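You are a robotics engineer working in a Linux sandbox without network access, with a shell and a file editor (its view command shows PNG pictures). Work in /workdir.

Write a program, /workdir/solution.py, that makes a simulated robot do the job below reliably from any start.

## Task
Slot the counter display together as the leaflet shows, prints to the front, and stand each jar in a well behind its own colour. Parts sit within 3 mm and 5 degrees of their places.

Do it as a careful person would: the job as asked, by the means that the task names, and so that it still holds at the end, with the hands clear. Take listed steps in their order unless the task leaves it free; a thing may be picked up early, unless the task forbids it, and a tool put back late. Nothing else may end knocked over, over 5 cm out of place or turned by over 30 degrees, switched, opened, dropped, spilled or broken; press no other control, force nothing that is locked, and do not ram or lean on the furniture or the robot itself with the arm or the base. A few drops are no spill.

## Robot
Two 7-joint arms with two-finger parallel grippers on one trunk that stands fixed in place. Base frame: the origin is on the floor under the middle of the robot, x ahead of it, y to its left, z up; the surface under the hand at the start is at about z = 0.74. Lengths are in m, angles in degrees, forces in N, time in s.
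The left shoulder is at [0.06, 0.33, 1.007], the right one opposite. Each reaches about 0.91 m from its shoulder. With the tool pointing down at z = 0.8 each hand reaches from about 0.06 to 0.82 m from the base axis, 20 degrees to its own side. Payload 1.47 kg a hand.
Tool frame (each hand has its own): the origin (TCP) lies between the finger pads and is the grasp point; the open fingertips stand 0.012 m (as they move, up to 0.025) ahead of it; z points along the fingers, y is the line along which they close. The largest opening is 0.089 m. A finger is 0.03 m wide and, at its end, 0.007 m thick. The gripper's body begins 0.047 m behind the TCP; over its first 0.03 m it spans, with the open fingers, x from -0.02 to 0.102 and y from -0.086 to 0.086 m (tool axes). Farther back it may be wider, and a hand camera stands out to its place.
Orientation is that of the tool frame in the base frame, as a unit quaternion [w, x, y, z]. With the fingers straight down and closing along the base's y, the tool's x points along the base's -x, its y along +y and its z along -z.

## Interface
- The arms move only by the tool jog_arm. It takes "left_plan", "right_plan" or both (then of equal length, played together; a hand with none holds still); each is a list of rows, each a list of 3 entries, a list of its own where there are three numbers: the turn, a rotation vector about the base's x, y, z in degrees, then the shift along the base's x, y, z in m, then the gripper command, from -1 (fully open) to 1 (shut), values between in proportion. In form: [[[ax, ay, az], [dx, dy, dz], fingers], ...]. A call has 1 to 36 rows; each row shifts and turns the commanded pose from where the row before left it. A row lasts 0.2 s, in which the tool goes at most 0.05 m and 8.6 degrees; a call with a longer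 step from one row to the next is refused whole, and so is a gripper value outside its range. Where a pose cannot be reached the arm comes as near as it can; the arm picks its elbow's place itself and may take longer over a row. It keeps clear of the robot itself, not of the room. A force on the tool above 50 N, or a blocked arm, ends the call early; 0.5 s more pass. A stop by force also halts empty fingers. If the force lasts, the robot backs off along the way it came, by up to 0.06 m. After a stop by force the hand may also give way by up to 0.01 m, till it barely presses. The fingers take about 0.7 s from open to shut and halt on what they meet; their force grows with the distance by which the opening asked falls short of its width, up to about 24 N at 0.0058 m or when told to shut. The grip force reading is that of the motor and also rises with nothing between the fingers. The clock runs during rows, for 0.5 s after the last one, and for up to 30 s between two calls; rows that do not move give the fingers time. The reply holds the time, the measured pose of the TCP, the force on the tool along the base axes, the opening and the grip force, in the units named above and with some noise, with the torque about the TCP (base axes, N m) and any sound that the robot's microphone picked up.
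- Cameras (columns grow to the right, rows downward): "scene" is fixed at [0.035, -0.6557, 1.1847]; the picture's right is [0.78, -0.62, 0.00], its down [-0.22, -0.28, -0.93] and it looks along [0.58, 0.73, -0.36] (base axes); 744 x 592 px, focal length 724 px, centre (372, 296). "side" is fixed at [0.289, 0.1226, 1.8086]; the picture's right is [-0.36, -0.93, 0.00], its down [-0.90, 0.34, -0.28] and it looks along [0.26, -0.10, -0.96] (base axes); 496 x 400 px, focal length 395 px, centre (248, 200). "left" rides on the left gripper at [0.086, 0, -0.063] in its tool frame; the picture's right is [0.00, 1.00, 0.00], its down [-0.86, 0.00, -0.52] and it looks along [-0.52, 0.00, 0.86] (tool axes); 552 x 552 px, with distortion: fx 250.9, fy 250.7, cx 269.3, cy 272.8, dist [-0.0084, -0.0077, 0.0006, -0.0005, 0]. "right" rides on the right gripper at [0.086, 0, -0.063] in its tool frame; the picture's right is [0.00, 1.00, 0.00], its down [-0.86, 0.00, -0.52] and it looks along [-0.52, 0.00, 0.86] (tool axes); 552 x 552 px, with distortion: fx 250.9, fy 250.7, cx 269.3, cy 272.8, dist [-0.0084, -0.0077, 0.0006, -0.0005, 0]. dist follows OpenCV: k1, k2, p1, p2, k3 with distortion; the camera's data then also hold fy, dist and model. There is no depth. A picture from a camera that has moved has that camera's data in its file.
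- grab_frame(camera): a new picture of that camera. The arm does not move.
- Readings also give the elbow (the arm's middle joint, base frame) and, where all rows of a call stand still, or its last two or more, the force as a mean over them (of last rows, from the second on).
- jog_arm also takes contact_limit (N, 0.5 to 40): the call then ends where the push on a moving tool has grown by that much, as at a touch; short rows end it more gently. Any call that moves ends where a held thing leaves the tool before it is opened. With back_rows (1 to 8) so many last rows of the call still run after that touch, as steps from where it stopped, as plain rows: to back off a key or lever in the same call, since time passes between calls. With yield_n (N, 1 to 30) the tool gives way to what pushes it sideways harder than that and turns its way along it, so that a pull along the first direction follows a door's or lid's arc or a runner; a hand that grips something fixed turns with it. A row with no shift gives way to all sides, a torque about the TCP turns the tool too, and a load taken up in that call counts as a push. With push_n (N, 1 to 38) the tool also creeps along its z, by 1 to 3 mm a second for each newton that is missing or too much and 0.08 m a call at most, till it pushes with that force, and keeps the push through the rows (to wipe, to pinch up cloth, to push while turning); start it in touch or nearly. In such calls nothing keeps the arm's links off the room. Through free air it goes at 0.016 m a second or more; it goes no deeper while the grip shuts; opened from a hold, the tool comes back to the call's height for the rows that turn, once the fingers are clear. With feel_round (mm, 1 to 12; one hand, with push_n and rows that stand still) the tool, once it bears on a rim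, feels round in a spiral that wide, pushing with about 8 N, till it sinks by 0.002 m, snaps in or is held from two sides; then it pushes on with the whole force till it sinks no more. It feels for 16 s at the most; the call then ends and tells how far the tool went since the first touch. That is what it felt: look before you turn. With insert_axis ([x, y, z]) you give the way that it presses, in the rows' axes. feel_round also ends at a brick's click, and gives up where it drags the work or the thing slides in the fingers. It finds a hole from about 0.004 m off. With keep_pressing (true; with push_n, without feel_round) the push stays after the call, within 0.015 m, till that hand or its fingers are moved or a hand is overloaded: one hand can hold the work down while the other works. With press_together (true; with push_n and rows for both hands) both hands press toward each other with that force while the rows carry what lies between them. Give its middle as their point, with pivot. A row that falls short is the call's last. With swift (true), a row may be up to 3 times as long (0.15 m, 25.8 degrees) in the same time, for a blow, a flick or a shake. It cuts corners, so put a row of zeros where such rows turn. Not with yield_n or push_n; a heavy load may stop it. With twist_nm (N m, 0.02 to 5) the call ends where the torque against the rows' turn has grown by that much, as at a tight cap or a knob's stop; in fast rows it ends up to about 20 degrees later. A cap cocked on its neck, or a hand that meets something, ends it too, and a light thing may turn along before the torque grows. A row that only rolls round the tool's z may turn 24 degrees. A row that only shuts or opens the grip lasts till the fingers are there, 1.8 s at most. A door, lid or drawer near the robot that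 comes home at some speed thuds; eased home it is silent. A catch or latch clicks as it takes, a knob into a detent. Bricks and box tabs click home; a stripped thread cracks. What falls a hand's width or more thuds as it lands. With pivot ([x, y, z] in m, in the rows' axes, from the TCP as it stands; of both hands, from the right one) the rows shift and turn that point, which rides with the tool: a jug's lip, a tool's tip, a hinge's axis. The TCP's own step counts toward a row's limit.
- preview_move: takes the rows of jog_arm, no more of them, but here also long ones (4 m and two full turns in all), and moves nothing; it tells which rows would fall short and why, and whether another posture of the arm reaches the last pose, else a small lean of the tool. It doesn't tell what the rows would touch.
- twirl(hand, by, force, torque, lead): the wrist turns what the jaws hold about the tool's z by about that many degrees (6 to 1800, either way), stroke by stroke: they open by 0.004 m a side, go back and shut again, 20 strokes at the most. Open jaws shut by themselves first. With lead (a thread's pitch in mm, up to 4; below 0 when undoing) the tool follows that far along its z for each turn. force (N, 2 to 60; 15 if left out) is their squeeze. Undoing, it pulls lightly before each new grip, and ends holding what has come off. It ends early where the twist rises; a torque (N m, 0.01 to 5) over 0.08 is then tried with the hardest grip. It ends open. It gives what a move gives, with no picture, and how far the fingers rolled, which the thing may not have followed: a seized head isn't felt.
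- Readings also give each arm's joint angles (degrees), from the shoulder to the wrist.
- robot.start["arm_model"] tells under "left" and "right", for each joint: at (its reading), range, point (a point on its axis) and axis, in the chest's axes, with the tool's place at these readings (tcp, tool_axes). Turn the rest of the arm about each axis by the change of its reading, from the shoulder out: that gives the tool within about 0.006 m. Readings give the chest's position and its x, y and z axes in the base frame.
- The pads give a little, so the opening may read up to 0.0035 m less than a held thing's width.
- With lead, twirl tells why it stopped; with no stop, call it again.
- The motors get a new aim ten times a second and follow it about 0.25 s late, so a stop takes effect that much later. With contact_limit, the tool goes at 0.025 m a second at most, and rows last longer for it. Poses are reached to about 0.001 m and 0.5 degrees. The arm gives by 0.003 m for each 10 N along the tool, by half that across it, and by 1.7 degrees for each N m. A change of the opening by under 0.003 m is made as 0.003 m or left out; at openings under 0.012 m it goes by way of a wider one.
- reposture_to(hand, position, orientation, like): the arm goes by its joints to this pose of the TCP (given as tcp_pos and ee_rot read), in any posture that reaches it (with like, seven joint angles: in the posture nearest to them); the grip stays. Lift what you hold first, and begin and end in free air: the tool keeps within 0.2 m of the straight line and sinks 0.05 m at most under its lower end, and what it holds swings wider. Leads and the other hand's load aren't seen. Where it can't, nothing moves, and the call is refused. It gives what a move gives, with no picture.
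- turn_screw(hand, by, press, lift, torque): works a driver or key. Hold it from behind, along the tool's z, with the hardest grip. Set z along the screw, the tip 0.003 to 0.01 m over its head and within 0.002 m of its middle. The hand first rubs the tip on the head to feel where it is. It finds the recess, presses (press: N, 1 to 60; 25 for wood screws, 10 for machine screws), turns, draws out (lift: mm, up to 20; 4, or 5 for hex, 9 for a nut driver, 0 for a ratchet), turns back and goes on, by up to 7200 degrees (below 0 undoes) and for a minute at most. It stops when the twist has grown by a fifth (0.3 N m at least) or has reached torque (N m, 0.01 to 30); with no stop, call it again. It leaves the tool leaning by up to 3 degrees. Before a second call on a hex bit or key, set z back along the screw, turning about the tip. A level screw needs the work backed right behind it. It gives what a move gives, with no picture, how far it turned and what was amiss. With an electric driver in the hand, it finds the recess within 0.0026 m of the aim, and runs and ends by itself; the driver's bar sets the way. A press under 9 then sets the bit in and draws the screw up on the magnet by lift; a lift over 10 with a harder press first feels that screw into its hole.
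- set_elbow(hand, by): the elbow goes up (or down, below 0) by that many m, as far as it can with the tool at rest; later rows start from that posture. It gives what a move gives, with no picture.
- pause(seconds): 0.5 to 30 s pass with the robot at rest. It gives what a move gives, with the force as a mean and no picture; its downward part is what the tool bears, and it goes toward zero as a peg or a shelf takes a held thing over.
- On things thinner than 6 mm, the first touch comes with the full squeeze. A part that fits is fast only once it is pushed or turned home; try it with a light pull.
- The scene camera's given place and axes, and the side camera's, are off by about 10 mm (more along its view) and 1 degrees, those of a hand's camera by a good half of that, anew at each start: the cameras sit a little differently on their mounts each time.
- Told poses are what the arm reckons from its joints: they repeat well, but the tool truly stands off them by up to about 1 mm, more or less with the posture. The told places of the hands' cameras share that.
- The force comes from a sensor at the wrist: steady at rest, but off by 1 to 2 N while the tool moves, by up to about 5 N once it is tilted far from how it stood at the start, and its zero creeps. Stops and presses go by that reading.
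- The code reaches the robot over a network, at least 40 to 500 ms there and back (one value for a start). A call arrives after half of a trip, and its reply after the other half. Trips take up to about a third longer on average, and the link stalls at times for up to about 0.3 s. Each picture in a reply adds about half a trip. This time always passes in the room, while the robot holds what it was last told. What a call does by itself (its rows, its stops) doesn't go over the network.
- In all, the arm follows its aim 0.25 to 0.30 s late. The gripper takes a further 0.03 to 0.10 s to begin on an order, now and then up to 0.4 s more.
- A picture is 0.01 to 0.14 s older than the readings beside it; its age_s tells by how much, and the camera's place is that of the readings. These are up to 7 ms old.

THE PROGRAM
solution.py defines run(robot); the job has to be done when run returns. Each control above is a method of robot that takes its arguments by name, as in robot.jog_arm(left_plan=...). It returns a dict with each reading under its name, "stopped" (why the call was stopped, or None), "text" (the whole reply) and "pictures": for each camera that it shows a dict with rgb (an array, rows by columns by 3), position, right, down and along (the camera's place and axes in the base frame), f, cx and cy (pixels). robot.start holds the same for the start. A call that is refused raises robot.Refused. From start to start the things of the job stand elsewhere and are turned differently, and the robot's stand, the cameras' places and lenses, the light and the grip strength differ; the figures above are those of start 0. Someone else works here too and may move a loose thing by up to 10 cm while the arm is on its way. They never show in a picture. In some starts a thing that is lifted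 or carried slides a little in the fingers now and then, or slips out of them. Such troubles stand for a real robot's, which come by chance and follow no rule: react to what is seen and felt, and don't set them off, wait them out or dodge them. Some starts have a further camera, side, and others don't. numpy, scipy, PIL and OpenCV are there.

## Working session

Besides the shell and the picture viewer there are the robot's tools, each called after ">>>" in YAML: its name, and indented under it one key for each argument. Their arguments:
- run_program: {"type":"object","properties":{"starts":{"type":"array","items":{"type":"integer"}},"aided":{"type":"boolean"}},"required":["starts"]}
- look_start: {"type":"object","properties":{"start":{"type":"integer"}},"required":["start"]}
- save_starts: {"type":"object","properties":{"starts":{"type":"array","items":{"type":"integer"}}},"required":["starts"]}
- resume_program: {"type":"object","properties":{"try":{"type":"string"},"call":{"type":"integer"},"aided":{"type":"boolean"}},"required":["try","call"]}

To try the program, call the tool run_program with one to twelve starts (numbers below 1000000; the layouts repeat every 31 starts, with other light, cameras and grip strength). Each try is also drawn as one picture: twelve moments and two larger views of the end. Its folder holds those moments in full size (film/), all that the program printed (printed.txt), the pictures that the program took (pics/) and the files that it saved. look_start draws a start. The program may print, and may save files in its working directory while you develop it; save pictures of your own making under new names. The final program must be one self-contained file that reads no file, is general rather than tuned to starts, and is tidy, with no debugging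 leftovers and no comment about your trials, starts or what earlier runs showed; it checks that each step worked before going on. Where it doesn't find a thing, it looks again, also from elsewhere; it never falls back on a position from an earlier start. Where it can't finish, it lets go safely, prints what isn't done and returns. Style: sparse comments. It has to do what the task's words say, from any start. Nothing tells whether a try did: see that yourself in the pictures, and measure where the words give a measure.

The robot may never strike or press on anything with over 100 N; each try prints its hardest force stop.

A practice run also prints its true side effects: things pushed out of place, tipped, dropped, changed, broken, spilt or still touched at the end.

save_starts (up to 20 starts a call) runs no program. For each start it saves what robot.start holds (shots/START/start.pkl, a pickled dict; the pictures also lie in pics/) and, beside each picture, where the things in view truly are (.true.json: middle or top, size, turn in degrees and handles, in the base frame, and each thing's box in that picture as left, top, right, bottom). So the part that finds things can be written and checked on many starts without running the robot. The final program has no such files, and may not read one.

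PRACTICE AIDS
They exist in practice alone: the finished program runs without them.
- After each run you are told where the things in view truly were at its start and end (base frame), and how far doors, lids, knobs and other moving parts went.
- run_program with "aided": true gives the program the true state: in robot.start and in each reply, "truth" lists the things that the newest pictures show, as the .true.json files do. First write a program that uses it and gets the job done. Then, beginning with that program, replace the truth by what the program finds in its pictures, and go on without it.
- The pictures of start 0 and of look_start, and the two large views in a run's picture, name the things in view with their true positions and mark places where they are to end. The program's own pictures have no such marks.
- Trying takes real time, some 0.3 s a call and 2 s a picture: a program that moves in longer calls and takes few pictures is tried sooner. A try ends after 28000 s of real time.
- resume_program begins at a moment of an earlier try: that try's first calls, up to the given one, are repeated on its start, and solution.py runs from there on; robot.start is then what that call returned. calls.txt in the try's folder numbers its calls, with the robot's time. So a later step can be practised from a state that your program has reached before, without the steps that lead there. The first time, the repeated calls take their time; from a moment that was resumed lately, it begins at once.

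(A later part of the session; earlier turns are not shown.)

```bash
cd /workdir; ls; cat ed.py; cat build.sh; wc -l src/*.py; cat src/e_cell.py
```

```text
ba.py
build.sh
cfg.json
dev.py
e1.py
e10.py
e11.py
e12.py
e13.py
e14.py
e15.py
e16.py
e17.py
e18.py
e19.py
e2.py
e20.py
e21.py
e22.py
e23.py
e24.py
e3.py
e4.py
e5.py
e6.py
e7.py
e8.py
e9.py
ed.py
ev.sh
explib.py
fv.py
harness.py
kin.py
lg.sh
lint.py
lr.sh
meas.py
old
pics
proto.py
rec.pkl
runs
shots
solution.py
src
start0
t1.py
t10.py
t11.py
t12.py
t13.py
t14.py
t15.py
t16.py
t17.py
t18.py
t19.py
t2.py
t20.py
t21.py
t22.py
t23.py
t24.py
t25.py
t26.py
t27.py
t28.py
t29.py
t3.py
t30.py
t31.py
t32.py
t33.py
t34.py
t35.py
t36.py
t37.py
t38.py
t39.py
t4.py
t40.py
t41.py
t5.py
t6.py
t7.py
t8.py
t9.py
tools.py
v
A,B,C,D,E,F=['/workdir/src/'+n+'.py' for n in('a_shapes','b_vision','c_motion','d_grasps','e_cell','f_job')]
H='/workdir/harness.py'
def sub(f,a,b,n=1):
    s=open(f).read(); assert s.count(a)>=1,(f,a); assert n==0 or s.count(a)==1,('many',f,a); open(f,'w').write(s.replace(a,b))
#!/bin/bash
cd /workdir
cat src/[a-z]_*.py > solution.py
[ "$1" = dev ] && cat harness.py >> solution.py
python3 -c "import solution" && rm -f log.txt
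   247 src/a_shapes.py
   414 src/b_vision.py
   319 src/c_motion.py
   362 src/d_grasps.py
   312 src/e_cell.py
   434 src/f_job.py
  2088 total


MAT = (-192, 100), (-423, 423), (-BASE_THICK - 9, -BASE_THICK)
# How far a thing may be off its estimate, in its own axes: at first sight, under the hand, and in the display
LOOSE = {"base": (9, 9, 9, 0.3, 0.3, 3), "side": (3, 2, 0.7, 2, 0.3, 1), "deck": (4, 4, 0.7, 0.3, 0.3, 2),
         "jar": (4, 4, 0.7, 0.2, 0.2, 0), **dict.fromkeys(CROSS_BOARDS, (2, 3, 0.7, 0.3, 2, 1))}
CLOSE = {**LOOSE, "side": (1, 2, 0.2, 2, 0.1, 1), **dict.fromkeys(CROSS_BOARDS, (2, 1, 0.2, 0.1, 2, 1))}
FITTED = {"base": None, "side": (0.4, 0.3, 0.2, 0.7, 0.1, 0.2), "deck": (0.5, 0.7, 0.3, 0.2, 0.3, 0.2),
          "jar": (0.7, 0.7, 0.5, 0.3, 0.3, 0), **dict.fromkeys(CROSS_BOARDS, (0.4, 0.6, 0.3, 0.2, 0.7, 0.2))}
ARM_ERROR = (0.5, 0.5, 0.5, 0.12, 0.12, 0.12)
PARTS = [(kind, None) for kind in (*CROSS_BOARDS, "side", "side", "deck", "deck")]
PARTS += 2 * [("jar", colour) for colour in HUES]


def overlaps(thing, things, depth=1):
    points = np.vstack([thing.shape.points, [T[:3, 3] for T, _ in thing.shape.boxes]])
    return Room(things).clearance(apply(thing.T, points)) < -depth


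def showing(views, thing):
    centre = apply(thing.T, thing.shape.points.mean(0))
    return [v for v in views if v.inside(v.project(centre), -20) and np.linalg.norm(v.camera[:3, 3] - centre) < 560]


def recognise(kind, colour, views, things, rests, centre, extent, count=1):
    """Things of a kind that show round a centre and are not among the known ones, the clearest first."""
    found = []
    for T in sweep(views, Thing(kind, np.eye(4), colour), rests, centre, extent, 3 + 2 * count):
        thing = Thing(kind, T, colour)
        seen = showing(views, thing)
        length = 0 if kind == "side" else 1
        ranges = {0: (5, 1), 1: (5, 1)} if kind == "jar" else {length: (24, 1.5), 1 - length: (4, 1), 5: (2, 1)}
        if search(seen, thing, things, nearby(T, ranges), 1.8, 100) > 0.2 and not overlaps(thing, things):
            share, points = fit(seen, {thing: LOOSE[kind]}, things)[thing]
            if share > 0.4 and points > 30:
                found.append((share, thing))
    kept = []
    for _, thing in sorted(found, key=lambda pair: -pair[0]):
        if not overlaps(thing, things + kept):
            kept.append(thing)
    return kept[:count]


def fallen(kind, colour, views, things, cloud, guesses):
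    """The pose, of any sort, in which a thing of this kind best explains a cloud of points, or None.

    The guesses are tried too. The last of them is where it was, and there it may be mostly hidden.
    """
    shape, best, most = SHAPES[kind], None, 0
    poses = list(jar_poses(views, Thing(kind, np.eye(4), colour), things, cloud, 3) if colour
                 else outline_poses(shape, cloud, 8))
    if kind == "deck":
        poses += [T @ pose(DECK_THICK * Z, 180 * Y) for T in poses[:3]]
    for T in poses + guesses:
        thing = Thing(kind, T, colour)
        if kind in CROSS_BOARDS and not print_shows(thing, views, things):
            thing.T = T @ pose(turn=180 * Z)
        ranges = {**dict.fromkeys(range(3), (4, 2)), **dict.fromkeys((3, 4) if colour else (), (8, 8))}
        search(views, thing, things, nearby(thing.T, ranges, shape.middle), 1.8, 80)
        share, points = fit(views, {thing: (5, 5, 5, 5, 5, 0 if colour else 5)}, things, (4, 3, 2, 1.5))[thing]
        merit = (share - (0.45 if colour else 0.58)) * points - (10 if T is guesses[-1] and not colour else 45)
        if merit > most and not overlaps(thing, things, 3):
            best, most = thing.T, merit
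    if not colour or best is None:
        return best
    axis = best[:3, 2]
    if abs(axis[2]) > np.cos(np.radians(10)):  # it can't rest that little off upright
        thing = Thing(kind, facing(apply(best, shape.middle), axis * Z, Y) @ pose(-shape.middle), colour)
        fit(views, {thing: (5, 5, 5, 0, 0, 0)}, things, (3, 2, 1.5))
        return thing.T
    return facing(best[:3, 3], axis, np.cross(axis, 0.3 * X - Z))


def holder(thing):
    """The blocks between which a board stands at the start."""
    apart, half = {"side": (50, 3), "header": (61, 7)}.get(thing.kind, (70, 3))
    frame = thing.T @ pose(turn=(0, 0, 90 * (thing.kind == "side")))
    return [box((x * half, x * (half + 8.5)), (y - 9, y + 9), (0, 12), frame) for x in (1, -1) for y in (apart, -apart)]


def label_colours(views, things):
    """The colours printed on the front board, in the order of the wells."""
    strength = np.zeros((len(WELLS), len(HUES)))
    blockers = [b for thing in things for b in thing.boxes()]
    for front, view, (i, y) in itertools.product((t for t in things if t.kind == "front"), views, enumerate(WELLS)):
        P = apply(front.T, [(-3, y + dy, z) for dy in range(-18, 19, 4) for z in range(14, 32, 3)])
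        px = view.project(P)
        px = px[view.inside(px) & ~hidden(P, view.camera[:3, 3], blockers + view.hands)]
        strength[i] += [sample(view.layer(colour), px).sum() for colour in HUES]
    order = max(itertools.permutations(range(len(HUES))), key=lambda p: strength[range(len(WELLS)), p].sum())
    if (strength.argmax(1) != order).sum() > 1:
        raise Trouble("the colours on the front board can't be read")
    return [list(HUES)[k] for k in order]


class Cell:
    """Both hands, and what is known of the things round them."""

    def __init__(self, robot):
        readings = dict(robot.start)
        self.hands = left, right = [Hand(robot, name, readings) for name in ("left", "right")]
        left.other, right.other = right, left
        self.base, self.things, self.lost, self.leaflet = None, [], [], []
        self.fixtures = [box((330, 1200), (-700, 700), (TABLE, TABLE + 185))]

    def room(self, without=None, boxes=()):
        return Room([t for t in self.things if t is not without], [*self.fixtures, *self.leaflet, *boxes], TABLE)

    def way(self, hand, start, joints, goal):
        if Room(boxes=hand.other.bulk()).clearance(apply(goal, hand.points())) < 5:
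            return None
        return clear_way(hand.arm, self.room(hand.held, hand.other.bulk()), hand.points(SAG), start, joints, goal)

    def glide(self, hand, goal):
        way = self.way(hand, hand.aim, hand.joints, goal)
        if way is None or way and not hand.can(way):
            return False
        if not hand.move(way, 16 if hand.held else 30):
            raise Trouble(f"the {hand.name} hand was stopped on its way")
        return True

    def park(self, hand):
        if not hand.held:
            hand.open(13, wait=False)
        if not any(self.retire(h) and h is hand for h in (hand, hand.other, hand) if h is hand or not h.held):
            raise Trouble(f"the {hand.name} hand finds no way out")

    def retire(self, hand):
        """Takes a hand out of the way. Returns whether it got there."""
        room = self.room(hand.held, hand.other.bulk())
        for back, aside, up in ((150, 100, 300), (0, 200, 0), (150, 100, 300)):
            goals = [hand.ready(share * hand.joints[6])[0] for share in (1, 0.6, 0)]
            if gap(hand.T, goals[0])[0] < 20 or any(self.glide(hand, goal) for goal in goals):
                return True
            nearer = shifted(hand.aim, np.clip((goals[0] - hand.aim)[:3, 3], (-back, -aside, 0), (0, aside, up)))
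            hand.move(route(hand.arm, room, hand.points(), hand.aim, nearer, 5) or [])
            if hand.T[2, 3] > 1020 and hand.reposture(*hand.ready(0)):
                return True
        return False

    def travel(self, hand, goal):
        """Goes there directly, or by way of a fresh posture. Returns whether there was a way."""
        if self.glide(hand, goal):
            return True
        if hand.held:
            hand.raise_elbow()
            if self.glide(hand, goal):
                return True
        q = hand.arm.solve(goal)
        if hand.arm.margin(q) < 4 or self.way(hand, *hand.ready(q[6]), goal) is None:
            return False
        self.park(hand)
        return hand.reposture(*hand.ready(q[6])) and self.glide(hand, goal)

    def withdraw(self, hand, height, touch=8):
        """Goes up, or back along the fingers, whichever leaves more room."""
        room = self.room(hand.held)

        def merit(way):
            steps = trace([hand.aim, *way], 5)[1:]
            return min(min(room.clearance(apply(T, hand.points())), hand.arm.spare(T) + 2) for T in steps)

        back = -hand.aim[:3, 2]
        ways = [[shifted(hand.aim, height * unit(Z + k * back) / max(0.6, unit(Z + k * back)[2]))] for k in (0, 1, 9)]
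        return hand.move(max(ways, key=lambda way: round(merit(way))), 5, touch)

    def fits(self, hand, T, room):
        q = hand.arm.solve(T) if hand.arm.spare(T) > 10 else None
        return (hand.arm.margin(q) > 12 and room.clearance(apply(T, gripper_points(13))) > 16
                and room.clearance(hand.arm.link_points(q)) > 10)

    def glance(self, hand, target, swing, elevation, spin, distance=360):
        """Views of the target from the front, swung toward the hand's side: one, or none if it can't be had."""
        room = self.room(boxes=hand.other.bulk())
        for higher, further, turn in itertools.product((0, 10, 20, -12), (0, 40), np.add(spin, (0, 45, -45, 90, -90))):
            T = gaze(target, 180 - hand.side * swing, min(89, elevation + higher), distance + further, hand.side * turn)
            if self.fits(hand, T, room) and self.travel(hand, T):
                return [hand.look()]
        return []

    def scan(self, hand, target, *angles):
        """A view of the target and some more from close beside it, to tell depth by."""
        views, start = self.glance(hand, target, *angles, 330), hand.aim
        for d in ((0, 55, 0), (-45, 0, -25), (0, -55, 0), (45, 0, 25)) if views else ():
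            if len(views) < 4 and self.glide(hand, start @ pose(d)):
                views.append(hand.look())
        return views

    def calibrate(self, hand):
        """Finds the base and, from several views of it, how the camera sits on the hand."""
        rests = [pose((0, 0, TABLE + BASE_THICK + dz), (0, 0, a)) for dz in (0, 10, 20) for a in range(-9, 10, 3)]
        for x, y in ((600, 60), (650, -100), (650, 220), (500, 60)):
            if self.base:
                break
            views = self.glance(hand, np.array([x, y, TABLE]), 0, 62, 0, 380)
            if views:
                self.things = recognise("base", None, views, [], rests, (x, y), (220, 260))
                self.base = next(iter(self.things), None)
        if not self.base:
            raise Trouble("the base is not to be seen")
        views = []
        for angles in ((-5, 50, 0), (-15, 60, 180), (25, 72, 90), (65, 55, 0), (70, 60, 180), (25, 68, 270)):
            for view in self.glance(hand, self.base.T[:3, 3], *angles, 340):
                seen = Thing("base", self.base.T)
                for extent, step, width in ((30, 3, 3), (4, 1, 1.5)):
                    search([view], seen, [], nearby(seen.T, dict.fromkeys(range(3), (extent, step))), width, 100)
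                if fit([view], {seen: (5, 5, 5, 1, 1, 1)}, [])[seen][0] > 0.4:
                    view.error = inv(view.tool) @ self.base.T @ inv(seen.T) @ view.tool
                    views.append(view)
            fit(views, {self.base: LOOSE["base"]}, [], (3, 1.5), ARM_ERROR, [hand.mount], {hand.mount: NOMINAL_MOUNT})
        if len(views) < 3:
            raise Trouble(f"the {hand.name} camera can't be set by the base")
        return views

    def place_leaflet(self, face):
        self.leaflet = [box((0, 400), (-650, 190), (-60, 260), face)]

    def rests(self, kind, turn):
        """Ways that a thing may stand on the mat, turned by so much at most."""
        yaws = [0] if kind == "jar" else range(-turn, turn + 1, 3)
        return [pose((self.base.T[2, 3] - BASE_THICK) * Z, (turn_of(self.base.T)[2] + a) * Z) for a in yaws]

    def astray(self, thing):
        return not thing.upright() or abs(thing.T[2, 3] - self.base.T[2, 3] + BASE_THICK) > 4

    def missing(self, views, things):
        """Those things that the views should show and don't."""
        found = fit(views, dict.fromkeys(things), self.things, (3,), slack=2.5)
        return [t for t in things if found[t][1] > 40 * len(views) and found[t][0] < 0.25]

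    def inspect(self, centre, elevation):
        """Views of a place, and the points in them that no known thing explains."""
        hand = self.hands[int(centre[1] < 0)]
        self.park(hand.other)
        views = self.scan(hand, centre, 0, elevation, 90)
        cloud = edge_cloud(views, np.arange(TABLE - 6, centre[2] + 180, 3)) if len(views) > 2 else np.zeros((0, 3))
        for angles in ((40, 55, 0), (-30, 55, 0)):
            views += self.glance(hand, centre, *angles, 330)
        return views, cloud[np.abs(cloud[:, 0] - self.base.T[0, 3] + 60) < 210]

    def forget(self, things):
        for thing in [t for t in things if t in self.things]:
            thing.placed = None
            self.things.remove(thing)
            self.lost.append(thing)

    def seek(self, lost):
        """Looks for things that are not where they were, further and further round."""
        first = apply(lost[0].T, lost[0].shape.middle)
        first[2] = np.clip(first[2] - 120, TABLE + 30, TABLE + 100)
        others = [apply(self.base.T, (x, y, 0)) for x in (-110, 20) for y in range(-400, 401, 200)]
        others.sort(key=lambda p: np.linalg.norm(p - first))
        for centre, elevation in zip((first, first, *others), itertools.cycle((72, 89))):
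            self.forget(lost)
            views, cloud = self.inspect(centre, elevation)
            near = [t for t in self.things if np.linalg.norm(t.T[:2, 3] - centre[:2]) < 250]
            lost += self.missing(views, [t for t in near if t.kind == "jar" or not t.placed and t is not self.base])
            self.forget(lost)
            for thing in lost if views else ():
                loose = cloud[Room(self.things, self.fixtures[1:], TABLE).depths(cloud) > 3]
                rests = self.rests(thing.kind, 45 if thing.kind == "deck" else 6)
                standing = recognise(thing.kind, thing.colour, views, self.things, rests, centre, (170, 170))
                T = fallen(thing.kind, thing.colour, views, self.things, loose, [t.T for t in (*standing, thing)])
                if T is not None:
                    thing.T = T
                    self.things.append(thing)
                    self.lost.remove(thing)
            lost = [t for t in lost if t not in self.things]
            if not lost:
                return

    def survey(self):
        """Finds the base and every part. Returns the colours on the front board."""
        for hand in self.hands:
            hand.open(13, wait=False)
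            hand.move([shifted(hand.T, max(1, 1080 - hand.T[2, 3]) * Z)])
            hand.reposture(*hand.ready(0))
        views = []
        for hand in self.hands:
            views += self.calibrate(hand)
            self.place_leaflet(self.base.T @ pose((130, 0, -BASE_THICK), (0, 15, 0)))
            for angles in ((0, 75, 90), (35, 55, 0), (-25, 50, 0)):
                views += self.glance(hand, apply(self.base.T, (-40, 290 * hand.side, 0)), *angles)
            self.park(hand)
        self.take_stock(views)
        for x, y in ((-120, 420), (0, 150)):
            for hand in self.hands if self.lost else ():
                views += self.glance(hand, apply(self.base.T, (x, y * hand.side, 0)), 20, 70, 90)
                self.park(hand)
            self.take_stock(views)
        mounts = [hand.mount for hand in self.hands]
        found = fit(views, {t: LOOSE[t.kind] for t in self.things}, self.things, (2.5, 1.5), ARM_ERROR, mounts,
                    dict.fromkeys(mounts, NOMINAL_MOUNT))
        self.fixtures = [box(*MAT, self.base.T), box((-102, 103), (-138, 138), (-BASE_THICK, -9), self.base.T)]
        self.fixtures += [b for t in self.things if t.kind in ("side", *CROSS_BOARDS) for b in holder(t)]
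        self.forget([t for t in self.things[1:] if found[t][0] < (0.45 if t.colour else 0.58)])
        if self.lost:
            self.seek(list(self.lost))
        for thing in self.things:
            thing.places.append(thing.T)
        return label_colours(views, self.things)

    def take_stock(self, views):
        """Adds the parts that stand on the mat in the views."""
        self.lost = []
        for kind, colour in dict.fromkeys(PARTS):
            count = PARTS.count((kind, colour)) - sum((t.kind, t.colour) == (kind, colour) for t in self.things)
            if count:
                rests, centre = self.rests(kind, 24 if kind == "deck" else 6), apply(self.base.T, (-60, 0, 0))
                found = recognise(kind, colour, views, self.things, rests, centre, (210, 480), count)
                self.things += found
                self.lost += [Thing(kind, self.base.T, colour) for _ in range(count - len(found))]
```

```bash
cd /workdir; cat src/b_vision.py
```

```text
NOMINAL_MOUNT = pose((86, 0, -63), (0, -31.1, 0)) @ pose(turn=(0, 0, 90))


def hidden(points, eye, boxes):
    """Whether a box stands between each point and the eye."""
    out = np.zeros(len(points), bool)
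    if not len(points):
        return out
    rays = points - eye
    centres = np.array([T[:3, 3] for T, _ in boxes]) - eye
    radii = np.linalg.norm([half for _, half in boxes], axis=1)
    along = np.clip(centres @ rays.T / (rays ** 2).sum(1), 0, 1)
    nearest = np.linalg.norm(along[..., None] * rays - centres[:, None], axis=2).min(1)
    for T, half in itertools.compress(boxes, nearest < radii):
        o = (eye - T[:3, 3]) @ T[:3, :3]
        d = rays @ T[:3, :3] + 1e-9
        a, b = (-half - o) / d, (half - o) / d
        enter, leave = np.minimum(a, b).max(1), np.maximum(a, b).min(1)
        out |= (enter < leave) & (enter < 1) & (leave > 0)
    return out


def sample(image, px):
    m = px.reshape(-1, 2).astype(np.float32)
    n = len(m)
    m = np.vstack([m, np.zeros((-n % 512 or 512, 2), np.float32)]).reshape(-1, 512, 2)
    values = cv2.remap(image, m[..., 0], m[..., 1], cv2.INTER_LINEAR, borderMode=cv2.BORDER_REPLICATE)
    return values.reshape(-1, *image.shape[2:])[:n].reshape(px.shape[:-1] + image.shape[2:])


def hue_match(rgb, colour):
    """Chroma where the hue is that of the colour, else zero."""
    hsv = cv2.cvtColor(rgb.astype(np.float32), cv2.COLOR_RGB2HSV)
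    away = np.abs((hsv[..., 0] - HUES[colour] + 180) % 360 - 180)
    return np.clip((34 - away) / 16, 0, 1) * hsv[..., 1] * hsv[..., 2]


class View:
    """A hand camera's picture. `hands` are boxes of the grippers that may stand in it."""

    def __init__(self, picture, tool, mount, hands):
        self.tool, self.mount, self.hands = tool, mount, hands
        self.error = np.eye(4)
        self.f = np.array([picture["f"], picture.get("fy", picture["f"])])
        self.centre = np.array([picture["cx"], picture["cy"]]) - 0.5
        self.dist = picture.get("dist", np.zeros(5))
        rgb = cv2.GaussianBlur(picture["rgb"].astype(np.float32), (0, 0), 0.6)
        pale = rgb[rgb.min(2) >= np.percentile(rgb.min(2), 93)].mean(0)
        gain = pale.mean() / (pale + 0.01) * 220 / max(60.0, np.percentile(rgb.mean(2), 99))
        self.rgb = rgb * gain.astype(np.float32)
        self.size = np.array(rgb.shape[1::-1])
        self.layers = {}

    @property
    def camera(self):
        return self.tool @ self.error @ self.mount.T

    def layer(self, name):
        if name not in self.layers:
            r, g, b = cv2.split(self.rgb)
            if name == "white":
                self.layers[name] = self.rgb.min(2)
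            elif name == "teal":
                self.layers[name] = 0.7 * g + 0.3 * b - r
            elif name == "green":
                self.layers[name] = self.layer("teal") - 1.5 * np.maximum(b - g, 0)
            elif name == "bright":
                self.layers[name] = g
            else:
                self.layers[name] = hue_match(self.rgb, name)
        return self.layers[name]

    def project(self, points):
        P = apply(inv(self.camera), points)
        x, y = np.moveaxis(np.clip(P[..., :2] / np.maximum(P[..., 2:], 1), -2, 2), -1, 0)
        k1, k2, p1, p2, k3 = self.dist
        r = x * x + y * y
        s = 1 + r * (k1 + r * (k2 + r * k3))
        bent = np.stack([x * s + 2 * p1 * x * y + p2 * (r + 2 * x * x),
                         y * s + 2 * p2 * x * y + p1 * (r + 2 * y * y)], -1)
        return np.where(P[..., 2:] > 10, bent * self.f + self.centre, -1e3)

    def inside(self, px, margin=4):
        return ((px > margin) & (px < self.size - 1 - margin)).all(-1)

    def on_plane(self, px, z):
        K = np.array([[self.f[0], 0, self.centre[0]], [0, self.f[1], self.centre[1]], [0, 0, 1]])
        n = cv2.undistortPoints(np.array(px, float).reshape(-1, 1, 2), K, np.array(self.dist))[:, 0]
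        rays = np.c_[n, np.ones(len(n))] @ self.camera[:3, :3].T
        eye = self.camera[:3, 3]
        return eye + rays * (z - eye[2]) / rays[:, 2:]


def solid_edges(thing, eye, focal):
    """Edge points that face the eye: place, tangent, the side on which a layer is higher, that layer, a lift."""
    rows = thing.shape.rows
    P, sight = rows[:, :3], eye - rows[:, :3]
    reach = np.linalg.norm(sight, axis=1)
    across = unit(np.cross(rows[:, 3:6], sight))
    up, faces = thing.T[2, :3], []
    for f in (rows[:, 6:14], rows[:, 14:22]):
        width = np.abs((f[:, 3:6] * across).sum(1)) * f[:, 7] * focal / reach
        shine = f[:, 6] + 1.5 * (f[:, :3] @ up > 0.6)
        faces.append(((f[:, :3] * sight).sum(1) > 0, width > 1.8, shine))
    (seen_a, wide_a, shine_a), (seen_b, wide_b, shine_b) = faces
    both = seen_a & seen_b
    face = np.where(np.where(both, shine_a > shine_b, seen_a)[:, None], rows[:, 6:14], rows[:, 14:22])
    keep = np.where(both, wide_a & wide_b & (shine_a != shine_b), seen_a & wide_a | seen_b & wide_b)
    keep &= (face[:, 6] > DARK) & (face[:, :3] @ up > -0.5)
    beside_dark = both & (np.minimum(rows[:, 12], rows[:, 20]) == DARK)
    ink = "green" if thing.kind == "header" else "teal"  # it has to stand out from the blue back board
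    layer = np.where(face[:, 6] == WHITE, "white", np.where(beside_dark, "bright", ink))
    return P[keep], rows[keep, 3:6], face[keep, 3:6], layer[keep], (face[:, 3:6] * 0.6 + face[:, :3] * 0.3)[keep]


def jar_edges(thing, eye):
    """Like solid_edges, for the outline of a jar's cap, its label and the band under it."""
    bearing, reach = np.arctan2(eye[1], eye[0]), max(np.hypot(*eye[:2]), JAR_RADIUS + 0.01)
    limb, above = np.arccos(JAR_RADIUS / reach), eye[2] > JAR_HEIGHT
    radius, rows = JAR_RADIUS - 0.3, []
    for a in np.linspace(-np.pi, np.pi, 48, endpoint=False):
        out = np.array([np.cos(bearing + a), np.sin(bearing + a), 0])
        rings = [(JAR_HEIGHT - 1, -out if above else -Z)] if (abs(a) < limb) != above else []
        if abs(a) < limb - 0.3 and limb > 0.6:
            rings += [(JAR_CAP, Z), (JAR_BAND[1], -Z), (JAR_BAND[0], Z)]
        rows += [(radius * out + z * Z, np.cross(Z, out), high, thing.colour, out) for z, high in rings]
    for a in (limb, -limb) if limb > 0.6 else ():
        out = np.array([np.cos(bearing + a), np.sin(bearing + a), 0])
        for z in (*np.arange(JAR_BAND[0] + 1.5, JAR_BAND[1] - 1, 2), *np.arange(JAR_CAP + 1.5, JAR_HEIGHT - 2, 1.5)):
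            rows.append((radius * out + z * Z, Z, -out, thing.colour, out))
    return tuple(np.array(column) for column in zip(*rows))


class Edges:
    """The edge points of a thing that a view should show."""

    def __init__(self, view, thing, things):
        self.view, self.thing = view, thing
        eye = view.camera[:3, 3]
        local = apply(inv(thing.T), eye)
        P, along, high, layer, lift = (jar_edges(thing, local) if thing.kind == "jar"
                                       else solid_edges(thing, local, view.f[0]))
        px = view.project(apply(thing.T, P))
        keep = view.inside(px)
        blockers = view.hands + [b for t in {thing, *things} for b in t.boxes()]
        keep[keep] = ~hidden(apply(thing.T, (P + lift)[keep]), eye, blockers)
        px = px[keep]
        self.P, self.layer = P[keep], layer[keep]
        tangent = unit(view.project(apply(thing.T, self.P + 0.1 * along[keep])) - px)
        normal = tangent[:, ::-1] * (1, -1)
        side = view.project(apply(thing.T, self.P + 0.1 * high[keep])) - px
        self.normal = normal * np.sign((normal * side).sum(1))[:, None]

    def read(self, px):
        """The layers at pixels px[..., point, 2]."""
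        values = np.zeros(px.shape[:-1], np.float32)
        for name in set(self.layer):
            values[..., self.layer == name] = sample(self.view.layer(name), px[..., self.layer == name, :])
        return values

    def scores(self, poses, width, count=150):
        """How well the edges show for each pose, from -0.5 to 1."""
        pick = np.unique(np.linspace(0, len(self.P) - 1, count).astype(int))
        px = self.view.project(np.einsum("kij,nj->kni", poses[:, :3, :3], self.P[pick]) + poses[:, None, :3, 3])
        rise = np.zeros(px.shape[:-1], np.float32)
        for name in set(self.layer[pick]):
            these = self.layer[pick] == name
            image = cv2.GaussianBlur(self.view.layer(name), (0, 0), 0.5 * width)
            step = width * self.normal[pick][these]
            rise[:, these] = sample(image, px[:, these] + step) - sample(image, px[:, these] - step)
        return (np.clip(rise / 25, -0.5, 1) * self.view.inside(px)).mean(1)

    def find(self, span):
        """Looks across each edge for the step in its layer."""
        px = self.view.project(apply(self.thing.T, self.P))
        steps = np.arange(-span - 1.5, span + 1.6, 0.5)
        line = px + steps[:, None, None] * self.normal
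        beside = self.normal[:, ::-1] * (0.8, -0.8)
        profile = (self.read(line - beside) + self.read(line) + self.read(line + beside)) / 3
        slope, at = profile[4:] - profile[:-4], steps[2:-2]
        left, mid, right = slope[:-2], slope[1:-1], slope[2:]
        merit = np.where((mid >= left) & (mid > right), np.minimum(mid, 60), 0)
        k = (merit * np.exp(-0.7 * (at[1:-1, None] / span) ** 2)).argmax(0)
        n = np.arange(len(px))
        left, mid, right = left[k, n], mid[k, n], right[k, n]
        shift = at[1:-1][k] + 0.25 * (right - left) / np.maximum(2 * mid - left - right, 1e-3)
        self.weight = np.clip((merit[k, n] - 5) / 12, 0, 1)
        self.found = px + np.where(self.weight > 0, shift, 0)[:, None] * self.normal

    def misses(self):
        return ((self.view.project(apply(self.thing.T, self.P)) - self.found) * self.normal).sum(1)

    def slopes(self, frame):
        """Change of the misses as the points shift and turn with a frame."""
        world = apply(self.thing.T, self.P)
        camera = self.view.camera
        P = apply(inv(camera), world)
        n = self.normal * self.view.f / P[:, 2:]
        pull = np.c_[n, -(n * P[:, :2]).sum(1) / P[:, 2]] @ camera[:3, :3].T @ frame[:3, :3]
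        return np.c_[pull, np.radians(np.cross(apply(inv(frame), world), pull))]


class Mount:
    def __init__(self):
        self.T = NOMINAL_MOUNT.copy()


def fit(views, targets, things, spans=(4, 2.5, 1.5), arm_error=None, mounts=(), priors=None, slack=1):
    """Moves things, and cameras if asked, till the edges match.

    targets maps each thing to how far it may be off in its own axes (None: it stays).
    Returns for each the share of its edge points that were found within slack pixels, and their number.
    """
    free = [(t, "T", np.array(s, float)) for t, s in targets.items() if s is not None]
    free += [(m, "T", np.array([7, 7, 7, 0.7, 0.7, 0.7])) for m in mounts]
    free += [(v, "error", np.array(arm_error, float)) for v in views if arm_error is not None]
    start = [np.eye(4) if key == "error" else (priors or {}).get(item, item.T) for item, key, _ in free]
    column = {item: slice(6 * i, 6 * i + 6) for i, (item, _, _) in enumerate(free)}
    stiffness = np.hstack([np.maximum(s, 1e-3) ** -2.0 for _, _, s in free] or [[]])
    for span in spans:
        sets = [e for e in (Edges(v, t, things) for v in views for t in targets) if len(e.P)]
        for e in sets:
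            e.find(span)
        for _ in range(4 if free else 0):
            H = np.diag(stiffness)
            g = stiffness * np.hstack([offset(T, getattr(item, key)) for T, (item, key, _) in zip(start, free)])
            for e in sets:
                J = np.zeros((len(e.P), len(g)))
                for item, frame, sign in ((e.thing, e.thing.T, 1), (e.view.mount, e.view.camera, -1),
                                          (e.view, e.view.tool @ e.view.error, -1)):
                    if item in column:
                        J[:, column[item]] = sign * e.slopes(frame)
                r = e.misses()
                w = e.weight / (1 + (r / (0.3 * span)) ** 2) / (0.5 + 0.2 * span) ** 2
                H += J.T @ (J * w[:, None])
                g += J.T @ (w * r)
            step = -np.linalg.solve(H, g)
            for item, key, _ in free:
                d = step[column[item]]
                setattr(item, key, getattr(item, key) @ pose(d[:3], d[3:]))
    result = {}
    for thing in targets:
        hits = np.hstack([(e.weight > 0.2) & (np.abs(e.misses()) < slack) for e in sets if e.thing is thing] or [[]])
        result[thing] = (hits.mean() if len(hits) else 0.0, len(hits))
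    return result


def nearby(T, ranges, about=(0, 0, 0)):
    """Poses round T. ranges maps an axis (0-2 shift, 3-5 turn) to (extent, step)."""
    axes = [np.arange(-ranges[i][0], ranges[i][0] + 1e-6, ranges[i][1]) if i in ranges else [0.0] for i in range(6)]
    d = np.stack(np.meshgrid(*axes), -1).reshape(-1, 6)
    D = np.tile(np.eye(4), (len(d), 1, 1))
    D[:, :3, :3] = Rotation.from_rotvec(d[:, 3:], degrees=True).as_matrix()
    D[:, :3, 3] = d[:, :3]
    return T @ pose(about) @ D @ inv(pose(about))


def search(views, thing, things, poses, width, count=150):
    """Moves the thing to the pose at which its edges show best."""
    sets = [e for e in (Edges(v, thing, things) for v in views) if len(e.P) > 8]
    if not sets:
        return 0.0
    chunks = np.array_split(poses, 1 + len(poses) // 3000)
    total = np.average([np.hstack([e.scores(c, width, count) for c in chunks]) for e in sets], 0,
                       [np.sqrt(len(e.P)) for e in sets])
    thing.T = poses[total.argmax()]
    return total.max()


def sweep(views, thing, rests, centre, extent, count=6, cell=2.0):
    """Likely poses of a thing round a centre, from its outline seen from above. rests are ways it may stand."""
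    pad = 86
    nx, ny = (int(e / cell) for e in extent)
    grid = np.stack(np.meshgrid(centre[0] + cell * np.arange(-nx - pad, nx + pad + 1),
                                centre[1] + cell * np.arange(-ny - pad, ny + pad + 1), indexing="ij"), -1)
    probes = defaultdict(list)
    for k, rest in enumerate(rests):
        eye = apply(inv(rest), (0, 0, 1e4))
        P, _, high, layer, _ = jar_edges(thing, eye) if thing.kind == "jar" else solid_edges(thing, eye, 1e4)
        P, high = apply(rest, P), unit(high @ rest[:3, :3].T * (1, 1, 0))
        for i in np.unique(np.linspace(0, len(P) - 1, 64).astype(int)):
            probes[layer[i], 4 * round(P[i, 2] / 4)].append((k, P[i] + 2.4 * high[i], P[i] - 3 * high[i]))

    def window(image, p):
        i, j = np.round(p[:2] / cell).astype(int) + pad
        return image[i:i + 2 * nx + 1, j:j + 2 * ny + 1]

    total, seen = np.zeros((2, len(rests), 2 * nx + 1, 2 * ny + 1), np.float32)
    for ((name, z), pairs), view in itertools.product(probes.items(), views):
        px = view.project(np.dstack([grid, np.full(grid.shape[:2], z)])[::2, ::2])
        px = cv2.resize(px.astype(np.float32), None, fx=2, fy=2)
        px = (px[:-1, :-1] + px[1:, 1:]) / 2
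        image = cv2.remap(view.layer(name), px[..., 0], px[..., 1], cv2.INTER_LINEAR)
        image[~view.inside(px)] = np.nan
        for k, high, low in pairs:
            rise = np.clip((window(image, high) - window(image, low)) / 40, -0.5, 1)
            valid = np.isfinite(rise)
            total[k] += np.where(valid, rise, 0)
            seen[k] += valid
    scores = total / (seen + 45)
    best, which = np.max(scores, 0), np.argmax(scores, 0)
    found = []
    for _ in range(count):
        i, j = np.unravel_index(best.argmax(), best.shape)
        if best[i, j] < 0.1:
            break
        found.append(shifted(rests[which[i, j]], (*grid[i + pad, j + pad], 0)))
        along = 25 if thing.kind not in ("jar", "side") else 7
        across = 25 if thing.kind == "side" else 7
        best[max(0, i - across):i + across + 1, max(0, j - along):j + along + 1] = -1
    return found


def edge_cloud(views, heights):
    """Points on the edges in the first view, at the heights where the views from beside it agree."""
    first = views[0]
    px = np.argwhere(cv2.Canny(np.clip(first.rgb, 0, 255).astype(np.uint8), 40, 90))[:, ::-1].astype(float)
    px = px[~hidden(first.on_plane(px, heights[-1]), first.camera[:3, 3], first.hands)][::1 + len(px) // 9000]
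    patch = np.array([(i, j) for i in (-2, 0, 2) for j in (-2, 0, 2)] + [(1, 0), (-1, 0), (0, 1), (0, -1)])
    wanted, costs = sample(first.rgb, px[:, None] + patch), []
    for z in heights:
        P, cost = first.on_plane(px, z), []
        for view in views[1:]:
            d = sample(view.rgb, view.project(P)[:, None] + patch) - wanted
            cost.append(np.abs(d - 0.7 * d.mean(1, keepdims=True)).mean((1, 2)))
        costs.append(np.minimum(cost, 16).mean(0))
    costs = np.array(costs)
    k, n = np.clip(costs.argmin(0), 1, len(heights) - 2), np.arange(len(px))
    below, least, above = costs[k - 1, n], costs[k, n], costs[k + 1, n]
    z = heights[k] + (heights[1] - heights[0]) * 0.5 * (below - above) / np.maximum(below + above - 2 * least, 1e-3)
    good = (least < np.minimum(below, above)) & (least < 0.62 * np.median(costs, 0))
    return first.on_plane(px[good], z[good, None])


def straight_runs(cloud, count):
    """Frames whose z lies along the longest rows of points."""
    random = np.random.default_rng(0)
    for _ in range(count):
        if len(cloud) < 20:
            return
        a, b = cloud[random.integers(len(cloud), size=(2, 2500))]
        length = np.linalg.norm(b - a, axis=1)
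        a, along, length = (v[(length > 30) & (length < 250)] for v in (a, unit(b - a), length))
        t = along @ cloud.T - (along * a).sum(1)[:, None]
        off = (cloud ** 2).sum(1) - 2 * a @ cloud.T + (a ** 2).sum(1)[:, None] - t ** 2
        off[(t < 0) | (t > length[:, None])] = np.inf
        if not len(off):
            return
        row = off[((off < 2.5 ** 2).sum(1) - 0.4 * (off < 7 ** 2).sum(1)).argmax()] < 2.5 ** 2
        middle = cloud[row].mean(0)
        yield facing(middle, np.linalg.svd(cloud[row] - middle, full_matrices=False)[2][0], Z + 0.01 * X)
        cloud = cloud[~row]


def outline_poses(shape, cloud, count, cell=2.0):
    """Poses that lay a shape's edges on the points, the best first."""
    corner = cloud.min(0, initial=1e4) - 5 * cell
    cells = ((cloud - corner) / cell).astype(int)
    near = np.zeros(cells.max(0, initial=0) + 6, np.float32)
    near[tuple(cells.T)] = 1
    near = np.minimum(ndimage.gaussian_filter(near, 1.2) * 16, 1)
    near -= ndimage.uniform_filter(near, 9)
    P = shape.rows[::1 + len(shape.rows) // 150, :3].astype(np.float32)
    scored = []
    for line, edge, flip in itertools.product(straight_runs(cloud, 18), shape.long_edges, (0, 180)):
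        poses = nearby(line, {2: (80, 4), 5: (180, 6)}) @ pose(turn=flip * X) @ inv(edge)
        M = ((poses[:, :3] - np.c_[np.zeros((3, 3)), corner]) / cell).astype(np.float32)
        cells = (M[:, :, :3] @ P.T + M[:, :, 3:]).astype(np.int32)
        score = near.ravel()[np.ravel_multi_index(cells.swapaxes(0, 1), near.shape, "clip")].mean(1)
        lowest = corner[2] + cell * cells[:, 2].min(1)
        score = score * np.interp(lowest - TABLE, (-8, -3, 25, 45), (0, 1, 1, 0.75))  # most things reach the table
        scored.append((score.max(), poses[score.argmax()]))
    found = []
    for _, T in sorted(scored, key=lambda pair: -pair[0]):
        if all(np.any(np.greater(gap(T, other), (10, 10))) for other in found):
            found.append(T)
    return found[:count]


def jar_poses(views, thing, things, cloud, count):
    """Poses of a jar where points of its colour crowd together, the best first."""
    view = views[0]
    cloud = cloud[sample(cv2.dilate(view.layer(thing.colour), np.ones((5, 5))), view.project(cloud)) > 35]
    axes = [pose(turn=(0, 0, a))[:3, :3] @ pose(turn=(0, tilt, 0))[:3, 2]
            for tilt, n in ((0, 1), (20, 8), (45, 16), (68, 20), (90, 30), (115, 18), (150, 8), (180, 1))
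            for a in np.arange(n) * 360 / n]
    for _ in range(count):
        near = np.linalg.norm(cloud[:, None] - cloud, axis=2) < 36
        if near.sum(1).max(initial=0) < 12:
            return
        crowd = near[near.sum(1).argmax()]
        centre = cloud[crowd].mean(0)
        centre += 10 * unit(centre - view.camera[:3, 3])
        cloud, scored = cloud[~crowd], []
        for axis in axes:
            thing.T = facing(centre, axis, X + 0.37 * Y) @ pose(-thing.shape.middle)
            poses = nearby(thing.T, {0: (10, 5), 1: (10, 5), 2: (20, 4)})
            scored.append((search([views[0], *views[2::2]], thing, things, poses, 3, 50), thing.T))
        yield from (T for _, T in sorted(scored, key=lambda pair: -pair[0])[:3])


def print_shows(thing, views, things):
    """Whether a cross board's coloured face is where its pose has it."""
    agree, blockers = [], [b for t in things for b in t.boxes()]
    for view in views:
        eye = view.camera[:3, 3]
        rear = apply(inv(thing.T), eye)[0] > 0
        P = apply(thing.T, [(4 if rear else -4, y, z) for y in range(-90, 91, 6) for z in (28, 33)])
        px = view.project(P)
        rgb = sample(view.rgb, px[view.inside(px) & ~hidden(P, eye, view.hands + blockers)])
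        agree += list((rgb.min(1) > 0.8 * rgb.max(1)) == rear)
    return 2 * sum(agree) >= len(agree)
```

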